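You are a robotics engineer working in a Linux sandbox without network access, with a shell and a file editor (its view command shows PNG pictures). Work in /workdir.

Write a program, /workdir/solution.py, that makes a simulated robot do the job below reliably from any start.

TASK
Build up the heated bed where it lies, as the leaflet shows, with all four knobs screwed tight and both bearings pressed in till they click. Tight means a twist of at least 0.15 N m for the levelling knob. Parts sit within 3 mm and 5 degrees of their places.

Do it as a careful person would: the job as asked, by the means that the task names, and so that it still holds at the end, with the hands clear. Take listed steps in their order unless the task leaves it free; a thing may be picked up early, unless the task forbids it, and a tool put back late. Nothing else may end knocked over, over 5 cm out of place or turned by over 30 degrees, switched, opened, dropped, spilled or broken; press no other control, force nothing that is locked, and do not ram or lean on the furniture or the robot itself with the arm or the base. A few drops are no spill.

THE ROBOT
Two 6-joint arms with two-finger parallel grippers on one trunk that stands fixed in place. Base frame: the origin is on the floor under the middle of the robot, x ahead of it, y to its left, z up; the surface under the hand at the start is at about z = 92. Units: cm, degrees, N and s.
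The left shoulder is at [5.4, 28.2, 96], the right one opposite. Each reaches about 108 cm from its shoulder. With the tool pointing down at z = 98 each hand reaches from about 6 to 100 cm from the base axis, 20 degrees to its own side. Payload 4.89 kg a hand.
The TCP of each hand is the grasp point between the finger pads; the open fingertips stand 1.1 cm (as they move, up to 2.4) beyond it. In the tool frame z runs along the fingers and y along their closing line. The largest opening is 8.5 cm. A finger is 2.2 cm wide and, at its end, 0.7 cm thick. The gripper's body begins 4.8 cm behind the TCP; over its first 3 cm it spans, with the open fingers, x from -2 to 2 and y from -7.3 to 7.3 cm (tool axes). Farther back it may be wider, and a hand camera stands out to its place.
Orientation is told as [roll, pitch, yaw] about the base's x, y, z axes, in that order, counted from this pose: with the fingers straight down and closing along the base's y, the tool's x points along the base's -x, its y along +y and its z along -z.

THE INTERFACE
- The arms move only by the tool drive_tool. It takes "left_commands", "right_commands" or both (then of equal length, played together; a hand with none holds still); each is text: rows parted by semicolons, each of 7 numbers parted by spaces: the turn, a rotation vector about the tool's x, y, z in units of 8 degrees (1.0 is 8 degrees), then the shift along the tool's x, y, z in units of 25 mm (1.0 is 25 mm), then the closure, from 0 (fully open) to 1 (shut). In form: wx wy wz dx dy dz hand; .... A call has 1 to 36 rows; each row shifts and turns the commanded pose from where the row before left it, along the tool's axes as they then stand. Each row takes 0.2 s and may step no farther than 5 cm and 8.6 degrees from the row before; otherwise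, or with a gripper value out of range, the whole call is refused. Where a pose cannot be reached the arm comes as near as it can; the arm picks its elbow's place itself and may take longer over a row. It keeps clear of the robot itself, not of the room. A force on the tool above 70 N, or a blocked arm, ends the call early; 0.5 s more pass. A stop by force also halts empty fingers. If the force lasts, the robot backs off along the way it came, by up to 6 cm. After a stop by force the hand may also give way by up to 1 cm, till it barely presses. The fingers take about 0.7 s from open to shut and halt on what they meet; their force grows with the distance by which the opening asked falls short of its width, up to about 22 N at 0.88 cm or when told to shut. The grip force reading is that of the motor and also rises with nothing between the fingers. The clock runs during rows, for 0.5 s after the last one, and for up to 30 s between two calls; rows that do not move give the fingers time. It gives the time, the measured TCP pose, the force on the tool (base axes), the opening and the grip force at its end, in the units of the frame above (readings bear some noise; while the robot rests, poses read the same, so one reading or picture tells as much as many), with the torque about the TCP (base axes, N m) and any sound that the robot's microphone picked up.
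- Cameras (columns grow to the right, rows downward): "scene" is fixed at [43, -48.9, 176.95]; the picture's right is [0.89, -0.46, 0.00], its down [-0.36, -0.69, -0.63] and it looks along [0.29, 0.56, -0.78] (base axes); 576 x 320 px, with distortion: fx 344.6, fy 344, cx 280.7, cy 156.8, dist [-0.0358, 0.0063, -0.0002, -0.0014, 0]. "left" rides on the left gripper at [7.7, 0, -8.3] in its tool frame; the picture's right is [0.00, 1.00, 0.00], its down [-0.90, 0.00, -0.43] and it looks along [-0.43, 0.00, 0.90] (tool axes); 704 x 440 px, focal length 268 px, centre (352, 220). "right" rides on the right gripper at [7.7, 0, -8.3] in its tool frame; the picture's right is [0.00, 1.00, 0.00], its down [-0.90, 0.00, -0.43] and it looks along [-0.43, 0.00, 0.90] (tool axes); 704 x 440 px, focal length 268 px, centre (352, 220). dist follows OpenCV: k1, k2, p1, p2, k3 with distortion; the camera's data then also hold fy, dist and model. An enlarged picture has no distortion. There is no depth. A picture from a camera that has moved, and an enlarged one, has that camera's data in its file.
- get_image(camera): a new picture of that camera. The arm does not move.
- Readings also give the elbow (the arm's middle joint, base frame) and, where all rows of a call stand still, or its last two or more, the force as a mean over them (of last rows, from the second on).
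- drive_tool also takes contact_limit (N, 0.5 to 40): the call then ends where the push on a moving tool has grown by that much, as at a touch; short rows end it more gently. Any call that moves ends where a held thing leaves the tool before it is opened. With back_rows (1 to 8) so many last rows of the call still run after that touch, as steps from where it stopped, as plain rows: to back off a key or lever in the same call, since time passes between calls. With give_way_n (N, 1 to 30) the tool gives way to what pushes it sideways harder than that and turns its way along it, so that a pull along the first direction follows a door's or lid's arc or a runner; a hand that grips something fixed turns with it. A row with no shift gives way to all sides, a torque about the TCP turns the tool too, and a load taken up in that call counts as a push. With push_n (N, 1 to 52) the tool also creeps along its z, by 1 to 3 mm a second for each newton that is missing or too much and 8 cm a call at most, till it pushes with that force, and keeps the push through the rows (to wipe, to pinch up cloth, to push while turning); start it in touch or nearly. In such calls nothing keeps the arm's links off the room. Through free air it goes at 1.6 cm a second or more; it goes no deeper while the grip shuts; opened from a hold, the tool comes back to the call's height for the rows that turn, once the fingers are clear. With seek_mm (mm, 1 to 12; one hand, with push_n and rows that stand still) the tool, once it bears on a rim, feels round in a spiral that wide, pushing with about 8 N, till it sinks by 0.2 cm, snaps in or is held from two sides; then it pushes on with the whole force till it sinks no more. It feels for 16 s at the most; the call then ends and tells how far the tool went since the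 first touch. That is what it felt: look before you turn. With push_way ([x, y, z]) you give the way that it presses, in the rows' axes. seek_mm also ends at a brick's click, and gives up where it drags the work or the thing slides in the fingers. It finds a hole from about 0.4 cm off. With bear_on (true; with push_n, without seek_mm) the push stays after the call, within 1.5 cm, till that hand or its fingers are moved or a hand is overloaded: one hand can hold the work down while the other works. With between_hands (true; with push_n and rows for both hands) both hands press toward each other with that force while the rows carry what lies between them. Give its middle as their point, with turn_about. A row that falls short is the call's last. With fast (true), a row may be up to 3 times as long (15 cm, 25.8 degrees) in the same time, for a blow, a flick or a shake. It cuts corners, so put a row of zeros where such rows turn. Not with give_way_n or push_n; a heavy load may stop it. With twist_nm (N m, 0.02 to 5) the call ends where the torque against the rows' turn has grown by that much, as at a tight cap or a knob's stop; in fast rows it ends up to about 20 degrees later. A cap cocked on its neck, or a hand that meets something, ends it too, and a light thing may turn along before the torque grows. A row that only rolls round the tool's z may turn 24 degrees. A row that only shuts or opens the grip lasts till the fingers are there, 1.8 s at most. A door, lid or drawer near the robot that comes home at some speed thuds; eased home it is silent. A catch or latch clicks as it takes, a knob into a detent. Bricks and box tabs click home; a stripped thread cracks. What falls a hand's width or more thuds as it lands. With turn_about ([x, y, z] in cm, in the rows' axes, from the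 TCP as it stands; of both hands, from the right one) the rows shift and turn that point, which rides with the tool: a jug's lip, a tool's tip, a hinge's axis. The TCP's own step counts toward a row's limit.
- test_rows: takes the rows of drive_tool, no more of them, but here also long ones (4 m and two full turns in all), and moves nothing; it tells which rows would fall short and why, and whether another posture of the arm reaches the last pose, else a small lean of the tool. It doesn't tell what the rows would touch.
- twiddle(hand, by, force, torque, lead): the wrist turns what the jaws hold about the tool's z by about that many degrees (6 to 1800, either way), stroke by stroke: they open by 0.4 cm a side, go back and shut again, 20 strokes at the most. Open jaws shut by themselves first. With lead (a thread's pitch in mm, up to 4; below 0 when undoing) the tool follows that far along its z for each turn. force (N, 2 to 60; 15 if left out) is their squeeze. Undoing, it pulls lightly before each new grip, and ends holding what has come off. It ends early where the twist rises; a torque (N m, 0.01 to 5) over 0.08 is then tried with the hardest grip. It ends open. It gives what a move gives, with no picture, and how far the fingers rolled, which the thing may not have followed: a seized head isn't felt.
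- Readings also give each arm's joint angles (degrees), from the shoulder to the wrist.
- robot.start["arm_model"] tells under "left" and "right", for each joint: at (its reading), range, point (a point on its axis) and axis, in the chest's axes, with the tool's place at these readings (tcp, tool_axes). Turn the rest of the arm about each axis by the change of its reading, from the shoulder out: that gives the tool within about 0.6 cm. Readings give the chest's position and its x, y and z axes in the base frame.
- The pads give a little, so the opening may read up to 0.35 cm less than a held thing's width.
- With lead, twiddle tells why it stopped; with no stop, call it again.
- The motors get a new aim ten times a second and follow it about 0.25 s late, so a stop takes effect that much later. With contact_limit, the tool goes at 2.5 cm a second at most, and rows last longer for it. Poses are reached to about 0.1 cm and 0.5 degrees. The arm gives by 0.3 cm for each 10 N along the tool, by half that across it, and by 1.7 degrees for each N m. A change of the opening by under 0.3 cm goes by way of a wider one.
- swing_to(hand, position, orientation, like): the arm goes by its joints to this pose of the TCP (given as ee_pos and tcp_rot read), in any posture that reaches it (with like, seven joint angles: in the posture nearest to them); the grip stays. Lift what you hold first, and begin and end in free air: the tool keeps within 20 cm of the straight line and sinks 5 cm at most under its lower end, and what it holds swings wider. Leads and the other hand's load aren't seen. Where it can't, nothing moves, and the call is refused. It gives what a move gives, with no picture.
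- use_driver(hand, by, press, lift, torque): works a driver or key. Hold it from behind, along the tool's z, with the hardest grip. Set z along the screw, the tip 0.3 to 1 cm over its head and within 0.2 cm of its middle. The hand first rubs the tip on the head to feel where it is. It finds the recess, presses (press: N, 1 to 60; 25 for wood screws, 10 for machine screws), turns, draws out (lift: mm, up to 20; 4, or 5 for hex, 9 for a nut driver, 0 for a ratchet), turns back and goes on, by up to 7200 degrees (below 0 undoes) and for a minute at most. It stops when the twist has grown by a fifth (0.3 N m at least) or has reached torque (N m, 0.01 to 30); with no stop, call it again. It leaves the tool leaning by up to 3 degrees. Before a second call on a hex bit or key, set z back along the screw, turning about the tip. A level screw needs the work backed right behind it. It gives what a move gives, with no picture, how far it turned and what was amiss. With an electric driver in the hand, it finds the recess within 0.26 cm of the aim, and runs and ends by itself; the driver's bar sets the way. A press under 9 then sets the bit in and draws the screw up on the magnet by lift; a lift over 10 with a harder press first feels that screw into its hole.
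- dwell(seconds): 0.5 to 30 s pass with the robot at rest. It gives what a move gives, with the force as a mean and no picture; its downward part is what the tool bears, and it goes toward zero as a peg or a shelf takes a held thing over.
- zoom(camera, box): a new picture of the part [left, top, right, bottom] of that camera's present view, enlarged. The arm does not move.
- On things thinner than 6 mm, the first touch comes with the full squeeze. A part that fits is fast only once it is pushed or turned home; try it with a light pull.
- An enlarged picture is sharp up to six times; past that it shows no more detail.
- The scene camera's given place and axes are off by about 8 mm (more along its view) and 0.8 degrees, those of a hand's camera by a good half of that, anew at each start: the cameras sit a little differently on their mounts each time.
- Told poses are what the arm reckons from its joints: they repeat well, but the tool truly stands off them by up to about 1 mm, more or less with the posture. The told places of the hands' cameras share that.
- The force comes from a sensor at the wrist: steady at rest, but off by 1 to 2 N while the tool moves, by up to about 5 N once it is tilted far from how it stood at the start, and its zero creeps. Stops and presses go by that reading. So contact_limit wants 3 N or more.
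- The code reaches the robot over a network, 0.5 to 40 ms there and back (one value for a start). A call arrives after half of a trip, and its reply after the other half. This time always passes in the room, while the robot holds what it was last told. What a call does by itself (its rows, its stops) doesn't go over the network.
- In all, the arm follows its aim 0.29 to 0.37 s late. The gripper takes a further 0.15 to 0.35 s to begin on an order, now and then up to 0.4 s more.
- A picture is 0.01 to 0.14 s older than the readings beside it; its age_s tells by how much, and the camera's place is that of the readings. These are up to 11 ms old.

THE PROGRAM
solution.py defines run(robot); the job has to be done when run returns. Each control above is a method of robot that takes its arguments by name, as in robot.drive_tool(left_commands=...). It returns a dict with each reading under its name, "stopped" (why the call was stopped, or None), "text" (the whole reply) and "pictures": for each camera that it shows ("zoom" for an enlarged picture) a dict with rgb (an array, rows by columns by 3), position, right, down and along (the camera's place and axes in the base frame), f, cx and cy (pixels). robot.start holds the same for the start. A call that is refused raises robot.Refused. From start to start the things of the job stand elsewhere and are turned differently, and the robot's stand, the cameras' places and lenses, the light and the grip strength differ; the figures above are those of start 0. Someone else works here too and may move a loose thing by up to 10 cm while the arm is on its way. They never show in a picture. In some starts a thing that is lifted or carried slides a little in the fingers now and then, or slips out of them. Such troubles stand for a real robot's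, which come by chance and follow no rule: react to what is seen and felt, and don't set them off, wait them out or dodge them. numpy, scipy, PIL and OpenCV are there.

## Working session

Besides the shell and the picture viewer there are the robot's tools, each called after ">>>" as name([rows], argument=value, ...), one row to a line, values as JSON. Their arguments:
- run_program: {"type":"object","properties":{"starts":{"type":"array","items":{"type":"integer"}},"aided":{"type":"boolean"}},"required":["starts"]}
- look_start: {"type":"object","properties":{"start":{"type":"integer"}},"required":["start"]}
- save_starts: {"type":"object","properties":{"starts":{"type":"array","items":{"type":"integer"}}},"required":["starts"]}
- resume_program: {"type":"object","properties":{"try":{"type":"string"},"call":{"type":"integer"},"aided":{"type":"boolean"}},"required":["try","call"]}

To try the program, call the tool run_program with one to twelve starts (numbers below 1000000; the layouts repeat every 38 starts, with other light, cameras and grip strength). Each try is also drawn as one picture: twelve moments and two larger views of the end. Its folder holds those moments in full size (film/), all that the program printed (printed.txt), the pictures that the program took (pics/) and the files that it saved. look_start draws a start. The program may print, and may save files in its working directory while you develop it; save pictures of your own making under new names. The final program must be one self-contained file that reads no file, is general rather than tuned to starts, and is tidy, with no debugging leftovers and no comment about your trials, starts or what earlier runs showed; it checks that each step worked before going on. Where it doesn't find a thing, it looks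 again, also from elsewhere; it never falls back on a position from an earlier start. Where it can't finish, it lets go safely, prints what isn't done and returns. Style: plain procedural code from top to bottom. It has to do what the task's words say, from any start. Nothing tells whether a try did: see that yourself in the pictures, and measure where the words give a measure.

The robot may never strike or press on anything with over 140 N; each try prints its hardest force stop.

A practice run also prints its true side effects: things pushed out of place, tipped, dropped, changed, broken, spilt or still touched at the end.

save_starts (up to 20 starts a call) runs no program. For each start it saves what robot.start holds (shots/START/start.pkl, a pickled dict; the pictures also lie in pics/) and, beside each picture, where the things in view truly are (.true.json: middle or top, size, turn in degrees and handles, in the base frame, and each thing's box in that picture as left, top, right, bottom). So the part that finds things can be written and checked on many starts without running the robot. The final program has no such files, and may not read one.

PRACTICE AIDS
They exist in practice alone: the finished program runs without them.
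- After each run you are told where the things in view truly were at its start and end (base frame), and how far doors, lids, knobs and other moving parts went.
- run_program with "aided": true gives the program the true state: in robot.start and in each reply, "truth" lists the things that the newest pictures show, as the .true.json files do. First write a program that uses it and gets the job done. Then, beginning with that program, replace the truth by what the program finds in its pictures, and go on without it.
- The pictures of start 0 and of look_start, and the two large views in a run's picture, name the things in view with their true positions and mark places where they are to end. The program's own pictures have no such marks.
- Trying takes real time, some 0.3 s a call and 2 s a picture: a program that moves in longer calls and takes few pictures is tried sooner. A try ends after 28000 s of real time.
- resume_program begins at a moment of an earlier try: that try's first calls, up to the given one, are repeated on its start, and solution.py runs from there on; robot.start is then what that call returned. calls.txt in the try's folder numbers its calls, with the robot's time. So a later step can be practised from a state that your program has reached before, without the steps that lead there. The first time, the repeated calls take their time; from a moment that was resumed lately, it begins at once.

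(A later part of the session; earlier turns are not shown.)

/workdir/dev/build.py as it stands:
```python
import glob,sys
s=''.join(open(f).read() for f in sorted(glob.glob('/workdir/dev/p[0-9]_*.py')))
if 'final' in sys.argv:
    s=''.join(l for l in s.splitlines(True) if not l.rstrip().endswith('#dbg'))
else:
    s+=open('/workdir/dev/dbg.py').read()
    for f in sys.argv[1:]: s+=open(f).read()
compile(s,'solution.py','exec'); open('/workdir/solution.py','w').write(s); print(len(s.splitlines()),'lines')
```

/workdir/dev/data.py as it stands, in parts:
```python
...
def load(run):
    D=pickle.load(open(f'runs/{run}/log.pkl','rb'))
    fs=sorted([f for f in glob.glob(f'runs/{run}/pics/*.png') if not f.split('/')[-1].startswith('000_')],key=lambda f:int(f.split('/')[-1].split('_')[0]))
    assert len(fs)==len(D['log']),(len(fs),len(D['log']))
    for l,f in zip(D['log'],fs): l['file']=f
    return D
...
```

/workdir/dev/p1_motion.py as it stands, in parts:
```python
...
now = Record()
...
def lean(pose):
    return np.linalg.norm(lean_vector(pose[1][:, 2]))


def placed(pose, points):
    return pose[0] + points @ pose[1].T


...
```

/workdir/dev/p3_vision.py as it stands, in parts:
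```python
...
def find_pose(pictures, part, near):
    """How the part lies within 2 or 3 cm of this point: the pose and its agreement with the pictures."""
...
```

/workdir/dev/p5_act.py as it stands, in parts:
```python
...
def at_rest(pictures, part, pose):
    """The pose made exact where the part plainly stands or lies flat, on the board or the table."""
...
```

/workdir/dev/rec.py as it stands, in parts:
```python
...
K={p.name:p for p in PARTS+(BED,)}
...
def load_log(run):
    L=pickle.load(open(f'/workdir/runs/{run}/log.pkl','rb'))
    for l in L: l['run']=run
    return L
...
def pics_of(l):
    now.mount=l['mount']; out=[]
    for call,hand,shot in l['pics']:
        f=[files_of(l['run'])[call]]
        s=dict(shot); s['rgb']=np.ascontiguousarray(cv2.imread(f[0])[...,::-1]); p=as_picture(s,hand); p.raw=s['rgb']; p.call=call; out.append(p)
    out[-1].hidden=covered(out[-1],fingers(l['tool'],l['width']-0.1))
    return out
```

```bash
cd /workdir; cat dev/p5_act.py
```

```text
# ---------------------------------------------------------------- moving the working hand

def parking_pose(hand):
    return np.array([42, 40 * SIDE[hand], TABLE_Z + 28]), TOOL_DOWN


def use(hand):
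    """Makes this the working hand, once the other one is out of the way."""
    if now.hand != hand:
        travel(parking_pose(now.hand), 8.5)
    now.hand = hand


def lift_needed(poses, width, room):
    """For each pose, by how much it must rise for the hand and its load to have this room."""
    if now.bed is None:
        return np.zeros(len(poses))
    heights = height_map(without=now.held, widen=2.2)
    body = gripper(round(width, 1))
    if now.held:
        body = np.vstack([body, placed(inverse(now.grip), now.held.part.points)])
    return np.array([max(0, room - over(heights, placed(pose, body))) for pose in poses])


def held_pose():
    return compose(tool_pose(now.hand), inverse(now.grip))


def lose_held():
    """Notes that the held thing has left the fingers, so that it is first sought below them."""
    thing, pose = now.held, held_pose()
    thing.pose, now.held = shifted(pose, -over(height_map(without=thing), pose[0][None]) * UP), None
    return thing


def still_held():
    """Checks the fingers' opening."""
    if now.held and abs(opening(now.hand) - now.width) > 0.45:
        raise Trouble(f"the {lose_held().part.name} is not in the fingers")


def go(poses, width=None, **options):
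    """Drives through free air, where any stop means trouble."""
    why = drive(now.hand, poses, width, **options)
    if why:
        hold_still(now.hand, 3)
    still_held()
    if why:
        raise Trouble(why)


def travel(goal, width=None):
    """To the goal, over whatever stands in the way."""
    hand = now.hand
    now.aim[hand] = tool_pose(hand)
    poses = [now.aim[hand]] + path(hand, goal, 2.5 if now.held else 4.5)
    lifts = maximum_filter1d(lift_needed(poses, max(opening(hand), width or 0), 1.0), 3)
    go([within_reach(hand, shifted(pose, lift * UP), 0.3) for pose, lift in zip(poses, lifts)] + [goal] * 3, width)


def settle(goal):
    """To a nearby goal, correcting by the arm's readings."""
    for _ in range(3):
        now.aim[now.hand] = tool_pose(now.hand)
        go([goal] * 2)
        if np.linalg.norm(tool_pose(now.hand)[0] - goal[0]) < 0.04:
            break


def line(start, by, step):
    count = max(1, int(np.ceil(np.linalg.norm(by) / step)))
    return [shifted(start, by * k / count) for k in range(1, count + 1)]


def lower(by, limit, step=0.25):
    """Feels its way along this shift; returns why it stopped, or None."""
    why = drive(now.hand, line(now.aim[now.hand], by, step), contact_limit=limit)
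    still_held()
    return why


def rise(by, way=UP):
    poses = line(now.aim[now.hand], by * way, 1.0)
    go([within_reach(now.hand, pose, 0.3) for pose in poses] + [within_reach(now.hand, poses[-1], 0.3)])


def grip_to(width):
    hold_still(now.hand, 1, width)


def push(poses, force, **options):
    """Runs through the poses while pushing straight down."""
    down = [float(v) for v in -now.aim[now.hand][1][2]]
    drive(now.hand, poses, push_n=force, push_way=down, **options)
    still_held()


# ---------------------------------------------------------------- looking

def look(point=None, size=None):
    """A picture by the working hand: all that it sees, or so many cm around a point."""
    hand = now.hand
    if point is None:
        return as_picture(now.robot.get_image(camera=hand)["pictures"][hand], hand)
    whole = Record(**vars(now.whole[hand]))
    whole.told = compose(tool_pose(hand), now.eye[hand])
    full = np.array(whole.rgb.shape[1::-1])
    half = full / 2 * np.clip(size * pixels_per_cm(whole, point) / full[1], 1 / 6, 1)
    middle = np.clip(project(whole, point), half, full - half)
    corners = [int(v) for v in np.r_[middle - half, middle + half]]
    picture = as_picture(now.robot.zoom(camera=hand, box=corners)["pictures"]["zoom"], hand)
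    picture.hidden = covered(picture, fingers(tool_pose(hand), opening(hand) - 0.1))
    return picture


def look_at(part, pose, spare=3.0):
    return look(placed(pose, part.middle), np.ptp(part.points, axis=0).max() + spare)


def view(point, swing, tilt, distance, off=0):
    """Brings the camera this far from the point, which it then sees off degrees from its middle."""
    hand = now.hand
    eye = now.eye[hand]
    R = tool_axes(heading(point - now.arm[hand].base) + swing, tilt)
    pose = within_reach(hand, (point - R @ (eye[0] + distance * turn(LEFT, -off) @ eye[1][:, 2]), R), 1)
    travel(within_reach(hand, shifted(pose, lift_needed([pose], 8.5, 2.0)[0] * UP), 1), 8.5)


def lookout(hand, ahead, aside):
    """A whole picture from high up, at this offset from the bed."""
    use(hand)
    at = now.bed[0] * (1, 1, 0) + (ahead, aside * SIDE[hand], TABLE_Z + 30)
    travel(within_reach(hand, (at, tool_axes(0, 15)), 1), 8.5)
    return look()


def locate_bed():
    """Seeks the red bed from one place after another, and tells its corners apart by the terminals."""
    for x, y, hand in itertools.product((58, 72, 44), (10, 32), HANDS):
        use(hand)
        travel((np.array([x, y * SIDE[hand], TABLE_Z + 30]), tool_axes(0, 15)), 8.5)
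        bed = find_bed(look())
        if bed is None:
            continue
        picture = look(bed[0], 24)
        bed = fit([picture], BED, bed, (2, 2, 0.01, 0.01, 0.01, 10), reaches=(1.5, 1, 0.5, 0.3, 0.2, 0.1))
        note("bed", bed[0], agreement([picture], BED, bed))  #dbg
        if agreement([picture], BED, bed) > 0.3:
            poses = [spun(bed, bed[0], yaw) for yaw in (0, 90, 180, 270)]
            if now.bed is None:
                now.bed = max(poses, key=lambda pose: terminals_shine(picture, pose))
            move_bed(max(poses, key=lambda pose: pose[1][:, 0] @ now.bed[1][:, 0]))
            now.bed_lost = False
            return
    raise Trouble("the heated bed was not found")


def calibrate():
    """Learns how each hand's camera sits from views of the bed, and how wide the leaflet stands."""
    views = {}
    for hand in HANDS:
        whole = lookout(hand, -18, 8)
        views[hand] = [look(now.bed[0], 22)]
        for swing, tilt, distance, off in ((-70, 0, 22, 0), (0, -10, 23, 10), (70, 0, 22, 0), (0, 25, 22, -3)):
            view(now.bed[0], swing, tilt, distance, off)
            views[hand].append(look(now.bed[0], 22))
        views[hand].append(whole)
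    off = np.mean([fit_mount(views[hand][:-1], now.bed, 5)[0][2] for hand in HANDS]) - now.bed[0][2]
    level = shifted(now.bed, (off - np.clip(off, -0.2, 0.2)) * UP)
    for hand in HANDS:
        now.bed = fit_mount(views[hand][:-1], level, 0.001)
        note("calib", hand, now.bed[0], off, now.mount[hand][0], agreement(views[hand][:-1], BED, now.bed))  #dbg
        if agreement(views[hand][:-1], BED, now.bed) < 0.4:
            raise Trouble("the bed's edges were not seen clearly")
        now.leaflet[hand] = leaflet_edge(views[hand][-1])
    note("leaflet", now.leaflet)  #dbg


def middle_of(thing):
    return placed(thing.pose, thing.part.middle)


def missing(part):
    return part.count - sum(thing.part is part for thing in known_things())


def identify(spot, parts):
    """Takes an enlarged picture of the spot and notes which of these parts lies there, if any."""
    picture = look(spot, 18 if PLATE in parts else 11)
    picture.hidden |= lookalikes(picture, parts[0])
    found = [(*find_pose([picture], part, spot), part) for part in parts]
    pose, score, part = max(found, key=lambda entry: entry[1])
    record("identify", [picture], part, pose, score)  #dbg
    new = Record(part=part, pose=pose, score=score, fitted=False, takes=0)
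    rivals = [thing for thing in now.things if thing.part in parts and not thing.fitted
              and np.linalg.norm((middle_of(thing) - middle_of(new))[:2]) < 1.5]
    if score > LIKELY and all(thing.score < score for thing in rivals):
        now.things = [thing for thing in now.things if thing not in rivals] + [new]


def survey(offsets):
    """Seeks the parts that are not known for sure, from lookouts at these offsets on both sides of the bed."""
    now.things = known_things()
    for hand, (ahead, aside) in itertools.product(sorted(HANDS, key=lambda hand: hand != now.hand), offsets):
        if all(missing(part) <= 0 for part in PARTS):
            break
        picture = lookout(hand, ahead, aside)
        for parts in ((PLATE,), (KNOB,), (LONG_SPACER,), (SHORT_SPACER,), (BEARING, BRACKET)):
            for spot in spots(picture, parts[0]):
                sought = [part for part in parts if missing(part) > 0]
                if sought:
                    identify(spot, sought)
    note("survey", " ".join(f"{t.part.name[:3]}{middle_of(t)[:2].round().astype(int)}{t.score:.2f}" for t in now.things if not t.fitted))  #dbg


def at_rest(pictures, part, pose):
    """The pose made exact where the part plainly stands or lies flat, on the board or the table."""
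    middle, R = placed(pose, part.middle), pose[1]
    highest = np.argmax(abs(R[2]))
    tip = lean_vector(R[:, highest] * np.sign(R[2, highest]))
    if np.linalg.norm(tip) > {PLATE: 2.5, BEARING: 25}.get(part, 7):
        return pose
    R = turn(tip, -1) @ R
    flat = middle - R @ part.middle, R
    if part is BEARING:
        flat, score = best_fit(pictures, part, nudged(flat, np.eye(3)), give=(1, 1, 1, 0.01, 0.01, 10), reaches=FINE)
        if score < agreement(pictures, part, pose) - 0.08:
            return pose
    for ground in now.bed[0][2] - np.array([BED_THICK, BED_THICK + BOARD_THICK]):
        gap = ground - placed(flat, part.points)[:, 2].min()
        if -0.14 < gap < 0.25:
            return shifted(flat, gap * UP)
    return flat


def examine(thing):
    """Measures how the thing lies, from two or three sides. One that isn't there is forgotten: False."""
    part, middle = thing.part, middle_of(thing)
    use(min(HANDS, key=lambda hand: np.linalg.norm(middle - now.arm[hand].base) - 6 * (hand == now.hand)))
    pictures = []
    for swing in (-35, 35, 0):
        view(middle, swing, 10 if swing else -15, 23)
        pictures.append(look(middle, 18 if part is PLATE else 13))
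        pictures[-1].hidden |= lookalikes(pictures[-1], part, thing)
        if len(pictures) > 1:
            pose, score = find_pose(pictures, part, middle)
            record("examine", pictures, part, pose, score)  #dbg
            if score > SURE or score < LIKELY - 0.15:
                break
    if score < LIKELY + (0 if part.colour else 0.1):
        now.things.remove(thing)
        return False
    thing.pose, thing.score = at_rest(pictures, part, pose), 1
    return True


def move_bed(bed):
    """Notes the bed's new pose; what is fitted has moved with it."""
    for thing in now.things:
        if thing.fitted:
            thing.pose = compose(compose(bed, inverse(now.bed)), thing.pose)
    now.bed = bed


def see_bed():
    """The bed has some play between its stops: finds where it is now, as the working arm sees it."""
    picture = look(tool_pose(now.hand)[0] * (0.5, 0.5, 0) + now.bed[0] * (0.5, 0.5, 1), 26)
    bed = fit([picture], BED, now.bed, (0.15, 0.15, 0.001, 0.001, 0.001, 0.7), reaches=(0.4, 0.3, 0.2, 0.12, 0.1))
    score = agreement([picture], BED, bed)
    record("bed", [picture], BED, bed, score, now.bed)  #dbg
    moved, better = best_fit([picture], BED, nudged(now.bed, 4 * np.eye(3)[:2]), give=(3, 3, 0.001, 0.001, 0.001, 5),
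                             reaches=(1.2, 0.8, 0.5, 0.3, 0.2, 0.12, 0.1))
    if better > score + 0.12:
        note("   BED MOVED", moved[0] - now.bed[0], better)  #dbg
        bed, score = moved, better
    if score < 0.2:
        now.bed_lost = True
        raise Trouble("the heated bed is not where it was")
    move_bed(bed)


def see_held():
    """Finds how the held thing sits in the fingers by now; if it has slid, then most likely downward."""
    part, guess, axes = now.held.part, held_pose(), tool_pose(now.hand)[1]
    picture = look_at(part, guess, 2.5)
    pose, score = best_fit([picture], part, [guess], give=(0.06, 0.03, 0.15, 0.3, 2, 0.5), axes=axes, reaches=FINE)
    for guesses, give in (([shifted(guess, -depth * UP) for depth in (0.25, 0.5, 0.8)], (0.06, 0.03, 0.15, 0.3, 5, 0.5)),
                          (nudged(guess, axes.T[::2]), (0.3, 0.03, 0.3, 0.3, 15, 0.5))):
        slid, better = best_fit([picture], part, guesses, give=give, axes=axes, reaches=FINE)
        if better > score + 0.08:
            pose, score = slid, better
        if score > LIKELY:
            break
    record("held", [picture], part, pose, score, guess)  #dbg
    if score < LIKELY - 0.15:
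        raise Trouble(f"the {part.name} has shifted in the fingers")
    now.grip = compose(inverse(pose), tool_pose(now.hand))


def sits_at(part, pose, seat):
    """Whether the part is so near its seat that it must be down on its stud, or between its clips."""
    pose = compose(inverse(seat), plainest(part, pose))
    yaw = heading(pose[1][:, 0])
    yaw = yaw if part is BRACKET else wrap(2 * yaw) / 2 if part in (PLATE, BEARING) else 0
    highest = 0.85 if part is BEARING else 0.38
    return np.hypot(*pose[0][:2]) < 0.5 and -0.38 < pose[0][2] < highest and lean(pose) < 6 and abs(yaw) < 5


def see_seated(part, seat):
    """The pose of a part that should be at or over its seat, and its agreement with a picture."""
    picture = look_at(part, seat)
    guesses = [shifted(seat, height * UP) for height in (0, 0.4, 0.8)]
    pose, score = best_fit([picture], part, guesses, give=(0.05, 0.05, 0.5, 1.5, 1.5, 2), reaches=FINE)
    record("seated", [picture], part, pose, score, seat)  #dbg
    return pose, score


# ---------------------------------------------------------------- handling parts

def take(thing, plan):
    """Makes sure that the thing is still there, grips it and lifts it a little."""
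    part = thing.part
    use(plan.hand)
    pick = compose(thing.pose, plan.grip)
    way_up = unit(UP - pick[1][2, 1] * pick[1][:, 1])
    travel(within_reach(plan.hand, shifted(pick, 4.5 * way_up)), plan.width + WIDE_OPEN)
    picture = look_at(part, thing.pose, 4.0)
    yaw_give = 0.01 if part is KNOB or part in SPACERS else 2
    pose = fit([picture], part, thing.pose, (0.2, 0.2, 0.01, 0.01, 0.01, yaw_give), reaches=FINE)
    record("over", [picture], part, pose, agreement([picture], part, pose), thing.pose)  #dbg
    if agreement([picture], part, pose) < LIKELY - 0.1 or np.linalg.norm(pose[0] - thing.pose[0]) > 0.5:
        raise Trouble(f"the {part.name} has moved")
    pick = compose(pose, plan.grip)
    settle(shifted(pick, 2 * way_up))
    lower(-2 * way_up, 6, 0.4)
    if (tool_pose(plan.hand)[0] - pick[0]) @ way_up > 0.3:
        raise Trouble(f"the fingers met something over the {part.name}")
    grip_to(0)
    tool = tool_pose(plan.hand)
    now.held, now.width = thing, plan.width
    thing.takes += 1
    centred = shifted(pose, pick[1][:, 1] * (pick[1][:, 1] @ (tool[0] - pick[0])))
    now.grip = compose(inverse(centred), (tool[0], pick[1]))
    note("   took", part.name, plan.hand, "w", opening(plan.hand), "off", (tool[0] - pick[0]) @ pick[1])  #dbg
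    still_held()
    rise(3, way_up)


def release():
    grip_to(now.width + JUST_OPEN)
    now.held = None


def set_down(pose):
    """Puts the held thing on the table at this pose, and lets go."""
    thing = now.held
    travel(shifted(compose(pose, now.grip), 2.2 * UP))
    lower(-1.2 * UP, 5, 0.4) or lower(-1.5 * UP, 3.5, 0.15)
    thing.pose = plainest(thing.part, held_pose())
    note("   set down", thing.pose[0] - pose[0], now.reading[now.hand + "_wrist_force"])  #dbg
    release()
    rise(4)


def height_over(seat):
    """How far the held thing still is over its seat."""
    return held_pose()[0][2] - seat[0][2]


def slide_on(seat):
    """Lowers the held thing over its stud or studs, feeling for the hole if it catches. True once it is down."""
    part = now.held.part
    lower(-(height_over(seat) + 0.15) * UP, 4)
    note("   lowered", height_over(seat), now.reading[now.hand + "_wrist_force"])  #dbg
    on_tip = now.bed[0][2] + STUD_HEIGHT - seat[0][2]
    if height_over(seat) > max(on_tip - 0.6, 0.15):
        before = tool_pose(now.hand)[0]  #dbg
        push([now.aim[now.hand]] * 5, 6, seek_mm=4)
        note("   sought", height_over(seat), tool_pose(now.hand)[0] - before)  #dbg
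        if 0.15 < height_over(seat) < on_tip - 0.15:
            lower(-(height_over(seat) + 0.15) * UP, 5)
    if part is BRACKET and 0.2 < height_over(seat) < 1:
        push([spun(now.aim[now.hand], seat[0], yaw) for yaw in 4 * np.sin(np.linspace(0, 2 * np.pi, 24))], 4)
        note("   wiggled", height_over(seat))  #dbg
    return height_over(seat) < {KNOB: 0.2, BRACKET: 0.3}.get(part, 0.7)


def press_in(seat):
    """Presses the held bearing into its clips. True once it has clicked or lies between them."""
    now.sounds = ""
    drive(now.hand, line(now.aim[now.hand], -(height_over(seat) + 0.3) * UP, 0.15), contact_limit=20)
    note("   pressed", height_over(seat), now.sounds, now.reading[now.hand + "_wrist_force"])  #dbg
    if "snap" not in now.sounds:
        still_held()
    return height_over(seat) < 0.75


def press_home(bearing, seat):
    """Presses a bearing that lies between its clips right down, with shut fingers."""
    heights = height_map(without=bearing)
    plans = []
    for hand, tilt, yaw in itertools.product(HANDS, (0, 10, 20, 30), (0, 180)):
        axes = seat[1] @ tool_axes(yaw, tilt)
        pose = placed(seat, BEARING.middle) - axes[:, 2] * (BEARING.middle[2] + tip_length(0)), axes
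        plans.append((strain(hand, pose, 3, (0,), heights) + tilt / 5, hand, pose))
    cost, hand, pose = min(plans, key=lambda plan: plan[0])
    if cost == np.inf:
        raise Trouble("no hand can press the bearing in")
    use(hand)
    travel(shifted(pose, 3 * UP), 0)
    settle(shifted(pose, 1.2 * UP))
    lower(-2 * UP, 20, 0.15)
    height = tool_pose(hand)[0][2] - pose[0][2]
    note("   pressed home", height, now.sounds, now.reading[now.hand + "_wrist_force"])  #dbg
    rise(3)
    if not -0.45 < height < 0.25:
        raise Trouble("the bearing did not click in")


def arc(start, axis, degrees, step):
    count = max(1, int(np.ceil(abs(degrees) / step)))
    return [spun(start, axis, degrees * k / count) for k in range(1, count + 1)]


def put_on(plan):
    """Brings the held thing to its seat, lets go and checks by eye that it sits there."""
    thing, part = now.held, now.held.part
    on_bed = compose(inverse(now.bed), plan.pose)
    height = hover_height(part, plan.pose)
    for _ in range(3):
        travel(shifted(compose(compose(now.bed, on_bed), now.grip), height * UP))
        see_held()
        see_bed()
        seat = compose(now.bed, on_bed)
        settle(shifted(compose(seat, now.grip), (height - 0.4) * UP))
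        if press_in(seat) if part is BEARING else slide_on(seat):
            break
        rise(height - height_over(seat))
    else:
        raise Trouble(f"the {part.name} did not go home")
    thing.pose = seat = shifted(seat, (held_pose()[0] - seat[0]) * (1, 1, 0))
    if part is KNOB:
        push(arc(now.aim[now.hand], seat[0], -FIRST_TURN, 6), 4)
    release()
    rise(4.5)
    pose, score = see_seated(part, seat)
    if score < LIKELY - 0.15 or not sits_at(part, pose, seat):
        raise Trouble(f"the {part.name} does not look seated")
    if part is BEARING and ("snap" not in now.sounds or pose[0][2] - seat[0][2] > 0.3):
        press_home(thing, seat)


def let_go():
    """Frees the working hand after a trouble; what it holds goes on the table."""
    try:
        rise(4)
        if now.held:
            heights = height_map(without=now.held)
            for _, pose, height in set_down_targets(now.held, free_spot(now.held), now.grip):
                if strain(now.hand, compose(pose, now.grip), height, (now.width + JUST_OPEN,), heights, 0) < np.inf:
                    return set_down(pose)
    except Trouble as trouble:
        note("   let_go:", trouble)  #dbg
    if now.held:
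        drive(now.hand, line(now.aim[now.hand], -12 * UP, 0.4), contact_limit=4)
        lose_held()
        grip_to(now.width + JUST_OPEN)
        drive(now.hand, line(now.aim[now.hand], 5 * UP, 1))


# ---------------------------------------------------------------- screwing

THREAD_LENGTH, PITCH = 0.5, 0.08
TIGHT, FIRM = 0.22, 0.3  # N m: the least twist that is accepted, and the one aimed at


def twist(axis):
    """The torque on the tool about the vertical through this point, in N m."""
    lever = (tool_pose(now.hand)[0] - axis) / 100
    return now.reading[now.hand + "_wrist_torque"][2] + np.cross(lever, now.reading[now.hand + "_wrist_force"])[2]


def swing_back(plan, foot, yaw):
    """Opens the fingers round the knob and turns them from this yaw back to the start of a stroke."""
    grip_to(KNOB_OPEN)
    now.aim[now.hand] = tool_pose(now.hand)
    poses = arc(knob_grip(foot, yaw, plan.tilt), foot, plan.first - yaw, 24)
    go(poses + poses[-1:], most_turn=25.5, fast=True)
    settle(poses[-1])


def tighten(plan, foot):
    """Turns the knob on in small steps with the full grip, till the twist is firm or the fingers
    slip round a tight knob. Returns by how much they turned, and whether it is tight."""
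    zero, twists = twist(foot), [0]
    grip_to(0)
    while max(twists) < FIRM and 6 * len(twists) <= min(plan.first - plan.last, 96):
        go(arc(now.aim[now.hand], foot, -6, 6))
        twists.append(twist(foot) - zero)
    note("      twists", np.array(twists))  #dbg
    return 6 * (len(twists) - 1), max(twists) > TIGHT


def screw_down(knob, seat):
    """Turns the knob, stroke by stroke, till it is tight on the plate."""
    on_bed = compose(inverse(now.bed), seat)
    plan = plan_strokes(knob, seat)
    note("   strokes", vars(plan))  #dbg
    use(plan.hand)
    yaw = (plan.first + plan.last) / 2
    travel(within_reach(plan.hand, shifted(knob_grip(seat[0], yaw, plan.tilt), 4.5 * UP)), KNOB_OPEN)
    see_bed()
    seat = compose(now.bed, on_bed)
    left = np.clip(see_seated(KNOB, seat)[0][0][2] - seat[0][2], 0, THREAD_LENGTH)
    settle(within_reach(plan.hand, shifted(knob_grip(seat[0], yaw, plan.tilt), (left + 1.5) * UP), 0.3))
    if lower(knob_grip(seat[0] + left * UP, yaw, plan.tilt)[0] - tool_pose(plan.hand)[0], 6, 0.4):
        raise Trouble("the fingers met something over the knob")
    span, turned, stiff, tight = plan.first - plan.last, 0, False, False
    while not tight:
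        if turned > 360 * (THREAD_LENGTH / PITCH + 2):
            raise Trouble("the knob turns without getting tight")
        height = left - turned / 360 * PITCH
        foot = seat[0] + max(height, 0) * UP
        swing_back(plan, foot, yaw)
        if stiff:
            by, tight = tighten(plan, foot)
            stiff = False
        else:
            grip_to(KNOB_HOLD)
            if opening(plan.hand) < KNOB_HOLD + 0.1:
                raise Trouble("there is no knob between the fingers")
            start = now.aim[plan.hand]
            step = (16 if plan.tilt else 23) / (1 if height > 0.12 else 1.5)
            if turned == 0:
                push(arc(start, foot, -min(span, 96), 8), 4)
            else:
                stiff = bool(drive(plan.hand, arc(start, foot, -span, step), most_turn=24, twist_nm=0.12,
                                   **({"fast": True} if plan.tilt else {})))
            by = (heading(start[1][:, 1]) - heading(tool_pose(plan.hand)[1][:, 1]) + 10) % 360 - 10
            note("      stroke", round(by), round(turned + by), twist(foot), now.reading[now.hand + "_wrist_force"], opening(plan.hand))  #dbg
        yaw, turned = plan.first - by, turned + max(by, 10)
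    grip_to(KNOB_OPEN)
    rise(4.5)
    pose, score = see_seated(KNOB, seat)
    if score > LIKELY and pose[0][2] - seat[0][2] > 0.3:
        raise Trouble("the knob is stiff but not down on the plate")
```

```bash
cd /workdir; python dev/build.py; python -m pyflakes solution.py 2>&1 | head; python -m pylint --version 2>&1 | head -1; cat dev/rec.py dev/show.py dev/t_held.py dev/env.py dev/sub.py
```

```text
1531 lines
python3.13: No module named pyflakes
python3.13: No module named pylint
exec(open('/workdir/dev/env.py').read())
import os
K={p.name:p for p in PARTS+(BED,)}
def note(*a): pass
def record(*a): pass
def load_log(run):
    L=pickle.load(open(f'/workdir/runs/{run}/log.pkl','rb'))
    for l in L: l['run']=run
    return L
@functools.lru_cache(None)
def files_of(run):
    fs=sorted([f for f in glob.glob(f'/workdir/runs/{run}/pics/*.png') if not f.split('/')[-1].startswith('000_')],key=lambda f:int(f.split('/')[-1].split('_')[0]))
    cs=[int(l.split()[0]) for l in open(f'/workdir/runs/{run}/calls.txt') if l.split()[3] in('zoom','get_image')]
    assert len(fs)==len(cs),(len(fs),len(cs))
    return dict(zip(cs,fs))
def pics_of(l):
    now.mount=l['mount']; out=[]
    for call,hand,shot in l['pics']:
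        f=[files_of(l['run'])[call]]
        s=dict(shot); s['rgb']=np.ascontiguousarray(cv2.imread(f[0])[...,::-1]); p=as_picture(s,hand); p.raw=s['rgb']; p.call=call; out.append(p)
    out[-1].hidden=covered(out[-1],fingers(l['tool'],l['width']-0.1))
    return out
# show.py out run:call[:tag] ...
exec(open('/workdir/dev/rec.py').read())
ims=[];labels=[]
for a in sys.argv[2:]:
    run,call,*tag=a.split(':'); L=load_log(run)
    ls=[l for l in L if l['pics'][-1][0]==int(call) and (not tag or l['tag']==tag[0])]
    l=ls[0]
    for p in pics_of(l):
        im=p.raw
        if l['ref'] is not None: im=draw(p,K[l['part']],l['ref'],im,(0,255,0))
        ims.append(draw(p,K[l['part']],l['pose'],im)); labels.append(f"{run[-6:]} {p.call} {l['tag']} {l['score']:.2f}")
sheet(ims,sys.argv[1],2 if len(ims)<=4 else 3,1.0 if len(ims)<=4 else .7,labels)
exec(open('/workdir/dev/rec.py').read())
ims=[];lab=[]
for run in sys.argv[1:]:
  for l in load_log(run):
    if l['tag']!='held': continue
    p=pics_of(l)[0]; part=K[l['part']]; tool=l['tool']; g=l['ref']
    o=dict(give=(0.2, 0.03, 0.1, 0.3, 2, 0.5), axes=tool[1], reaches=(0.2, 0.15, 0.1, 0.1, 0.08))
    a,sa=best_fit([p],part,[g],**o); o['give']=(0.4, 0.03, 0.4, 0.3, 10, 0.5)
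    b,sb=best_fit([p],part,nudged(g,tool[1].T[::2]),**o)
    d=lambda q: np.r_[((placed(q,part.middle)-placed(g,part.middle))@tool[1])[::2],(turn_vector(q[1]@g[1].T)@tool[1])[1]].round(2)
    print(run[-7:],p.call,part.name[:7],f"{agreement([p],part,g):.2f} | {sa:.2f}",d(a),f"| {sb:.2f}",d(b))
    if len(ims)<12 and p.call%3==0:
        im=p.raw.copy(); im[p.hidden>0,2]=120; ims.append(draw(p,part,b,im)); lab.append(p.call)
sheet(ims,'pics/a.png',4,.5,lab)
import sys,glob,time
sys.path.insert(0,'/workdir/dev')
from data import *
for f in sorted(glob.glob('/workdir/dev/p[0-9]_*.py')):
    exec(compile(open(f).read(),f,'exec'))
np.set_printoptions(precision=3,suppress=True,linewidth=170)
def pic_of(l):
    s=dict(l['pic']); 
    if 'rgb' not in s: s['rgb']=rgb(l)
    p=as_picture(s,l['hand']); p.raw=s['rgb']; return p
def reset(): now.mount={h:(np.zeros(3),np.eye(3)) for h in HANDS}
def draw(p,part,pose,im=None,col=(255,0,255)):
    im=(p.raw if im is None else im).copy()
    for a in outline(p,part,pose,4)[1]: cv2.circle(im,(int(a[0]*16),int(a[1]*16)),12,col,-1,cv2.LINE_AA,4)
    return im
RUNS=(3,4,5,9,12,15,23,30)
def sub(f,a,b,n=1):
    f=f if '/' in f else [g for g in __import__('glob').glob('/workdir/dev/'+f+'_*.py')][0]
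    s=open(f).read(); assert s.count(a)>=1,(f,a); assert n==0 or s.count(a)==n,(f,a,s.count(a)); open(f,'w').write(s.replace(a,b))
```

```bash
cd /workdir; cat > dev/t_refit.py <<'E'
exec(open('/workdir/dev/rec.py').read())
for run in sys.argv[1:]:
  L=load_log(run); st=pickle.load(open(sorted(glob.glob(f'/workdir/runs/{run}/state*.pkl'))[0],'rb')); now.bed=st['bed']; now.things=[]
  for l in L:
    if l['tag']!='examine': continue
    ps=pics_of(l); part=K[l['part']]; t0=time.time()
    near=placed(l['pose'],part.middle)+[0.4,-0.3,0]
    pose,score=find_pose(ps,part,near); r=at_rest(ps,part,pose)
    print(run[-7:],ps[-1].call,part.name[:7],f"old {l['score']:.2f} lean {lean(l['pose']):.0f} | new {score:.2f} lean {lean(pose):.0f} rest {lean(r):.0f}",(placed(pose,part.middle)-placed(l['pose'],part.middle)).round(2),placed(r,part.middle).round(2),f"{time.time()-t0:.1f}s")
E
python dev/t_refit.py 013_start12 013_start3
```

```text
start12 48 cable b old 0.91 lean 1 | new 0.91 lean 1 rest 0 [-0.  0.  0.] [87.   55.55 92.8 ] 0.4s
start12 71 short s old 0.90 lean 1 | new 0.90 lean 1 rest 0 [-0.  0.  0.] [ 99.84 -18.14  92.7 ] 0.2s
start12 88 short s old 0.94 lean 1 | new 0.93 lean 1 rest 0 [ 0.  0. -0.] [58.6   2.93 92.7 ] 0.2s
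start12 109 long sp old 0.93 lean 1 | new 0.93 lean 1 rest 0 [-0. -0. -0.] [88.45  1.69 93.8 ] 0.2s
start12 130 long sp old 0.91 lean 0 | new 0.91 lean 0 rest 0 [-0.  0.  0.] [62.77 -2.01 92.9 ] 0.2s
start12 152 long sp old 0.94 lean 0 | new 0.94 lean 0 rest 0 [ 0. -0. -0.] [ 70.78 -23.13  92.9 ] 0.2s
start12 175 carriag old 0.88 lean 1 | new 0.88 lean 1 rest 0 [ 0. -0. -0.] [86.12 34.92 93.95] 0.7s
start12 196 levelli old 0.90 lean 2 | new 0.90 lean 2 rest 0 [ 0.   -0.   -0.01] [75.87 -4.89 93.6 ] 0.3s
start12 293 levelli old 0.84 lean 16 | new 0.84 lean 17 rest 17 [ 0.   -0.    0.01] [63.6  -7.95 92.89] 0.3s
start12 309 levelli old 0.91 lean 1 | new 0.91 lean 1 rest 0 [-0.01 -0.    0.01] [57.48 -0.02 92.7 ] 0.3s
start12 406 levelli old 0.91 lean 2 | new 0.91 lean 2 rest 0 [-0. -0.  0.] [ 86.22 -16.81  93.6 ] 0.3s
start12 500 levelli old 0.88 lean 1 | new 0.89 lean 1 rest 0 [ 0.01 -0.   -0.01] [ 78.53 -21.67  92.7 ] 0.3s
start12 592 linear  old 0.86 lean 0 | new 0.72 lean 10 rest 0 [-0.06  0.13  0.12] [84.2  46.05 93.65] 0.3s
start12 613 linear  old 0.71 lean 12 | new 0.82 lean 2 rest 0 [ 0.06 -0.13 -0.11] [77.22 46.03 93.65] 0.3s
start12 628 linear  old 0.75 lean 1 | new 0.79 lean 1 rest 0 [-0.    0.    0.01] [77.18 44.79 93.65] 0.3s
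start12 690 linear  old 0.43 lean 0 | new 0.36 lean 0 rest 0 [2.51 1.85 0.47] [97.97 30.52 92.92] 0.3s
start12 692 linear  old 0.42 lean 3 | new 0.35 lean 5 rest 0 [-0.88 -0.41  1.29] [94.7  28.22 93.65] 0.4s
start12 714 linear  old 0.39 lean 1 | new 0.35 lean 1 rest 0 [2.61 1.86 0.27] [97.99 30.5  92.75] 0.3s
start12 716 linear  old 0.41 lean 3 | new 0.41 lean 6 rest 0 [-1.   -0.56  0.88] [94.25 28.21 93.65] 0.4s
start12 738 linear  old 0.38 lean 6 | new 0.43 lean 3 rest 0 [-0.    0.39 -1.26] [95.51 29.06 91.1 ] 0.3s
start12 740 linear  old 0.38 lean 3 | new 0.31 lean 7 rest 0 [-0.47  0.06  0.47] [94.93 28.81 92.75] 0.4s
start12 762 linear  old 0.47 lean 3 | new 0.44 lean 2 rest 0 [ 0.23 -0.21 -0.31] [95.67 28.33 90.74] 0.3s
start12 764 linear  old 0.43 lean 6 | new 0.35 lean 2 rest 0 [-1.05 -0.15  1.31] [93.66 27.62 94.55] 0.4s
start12 787 linear  old 0.41 lean 2 | new 0.42 lean 4 rest 0 [ 0.12 -0.29 -1.43] [95.43 28.76 91.22] 0.3s
start12 789 linear  old 0.39 lean 2 | new 0.43 lean 1 rest 0 [-0.24  0.33  0.4 ] [95.09 28.82 93.  ] 0.4s
start12 812 linear  old 0.40 lean 0 | new 0.36 lean 1 rest 0 [2.35 2.12 0.75] [97.89 30.51 93.02] 0.3s
start12 814 linear  old 0.40 lean 1 | new 0.40 lean 4 rest 0 [-0.15 -0.06  0.27] [95.23 28.54 92.75] 0.4s
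_start3 46 cable b old 0.92 lean 88 | new 0.92 lean 88 rest 90 [ 0.  0. -0.] [58.25  8.21 92.8 ] 0.4s
_start3 63 cable b old 0.88 lean 1 | new 0.88 lean 1 rest 0 [-0.  0.  0.] [51.9  -0.19 92.8 ] 0.4s
_start3 84 short s old 0.90 lean 2 | new 0.91 lean 2 rest 0 [ 0.  0. -0.] [ 74.7  -11.22  93.6 ] 0.2s
_start3 108 long sp old 0.94 lean 0 | new 0.94 lean 0 rest 0 [-0.  0.  0.] [70.26 -5.37 93.8 ] 0.2s
_start3 129 long sp old 0.88 lean 1 | new 0.88 lean 1 rest 0 [ 0.  0. -0.] [ 57.84 -12.71  92.9 ] 0.2s
_start3 149 long sp old 0.91 lean 1 | new 0.91 lean 1 rest 0 [-0. -0.  0.] [ 87.68 -23.19  93.8 ] 0.2s
_start3 170 carriag old 0.86 lean 6 | new 0.86 lean 6 rest 6 [-0. -0.  0.] [59.61 30.02 93.91] 0.7s
_start3 190 levelli old 0.90 lean 2 | new 0.90 lean 2 rest 0 [ 0.   -0.   -0.01] [81.04 -3.47 93.6 ] 0.3s
_start3 286 levelli old 0.91 lean 2 | new 0.91 lean 2 rest 0 [-0.01 -0.01  0.01] [62.78 -9.03 93.6 ] 0.3s
_start3 394 levelli old 0.90 lean 3 | new 0.90 lean 2 rest 0 [ 0.   -0.   -0.01] [ 68.44 -19.85  93.6 ] 0.3s
_start3 494 levelli old 0.90 lean 3 | new 0.90 lean 2 rest 0 [ 0.  0. -0.] [ 74.92 -20.57  93.6 ] 0.3s
_start3 587 linear  old 0.84 lean 1 | new 0.86 lean 1 rest 0 [ 0.01 -0.01  0.  ] [79.08 40.8  93.65] 0.3s
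_start3 609 linear  old 0.87 lean 2 | new 0.87 lean 2 rest 0 [0.   0.   0.01] [72.09 40.79 93.65] 0.3s
```

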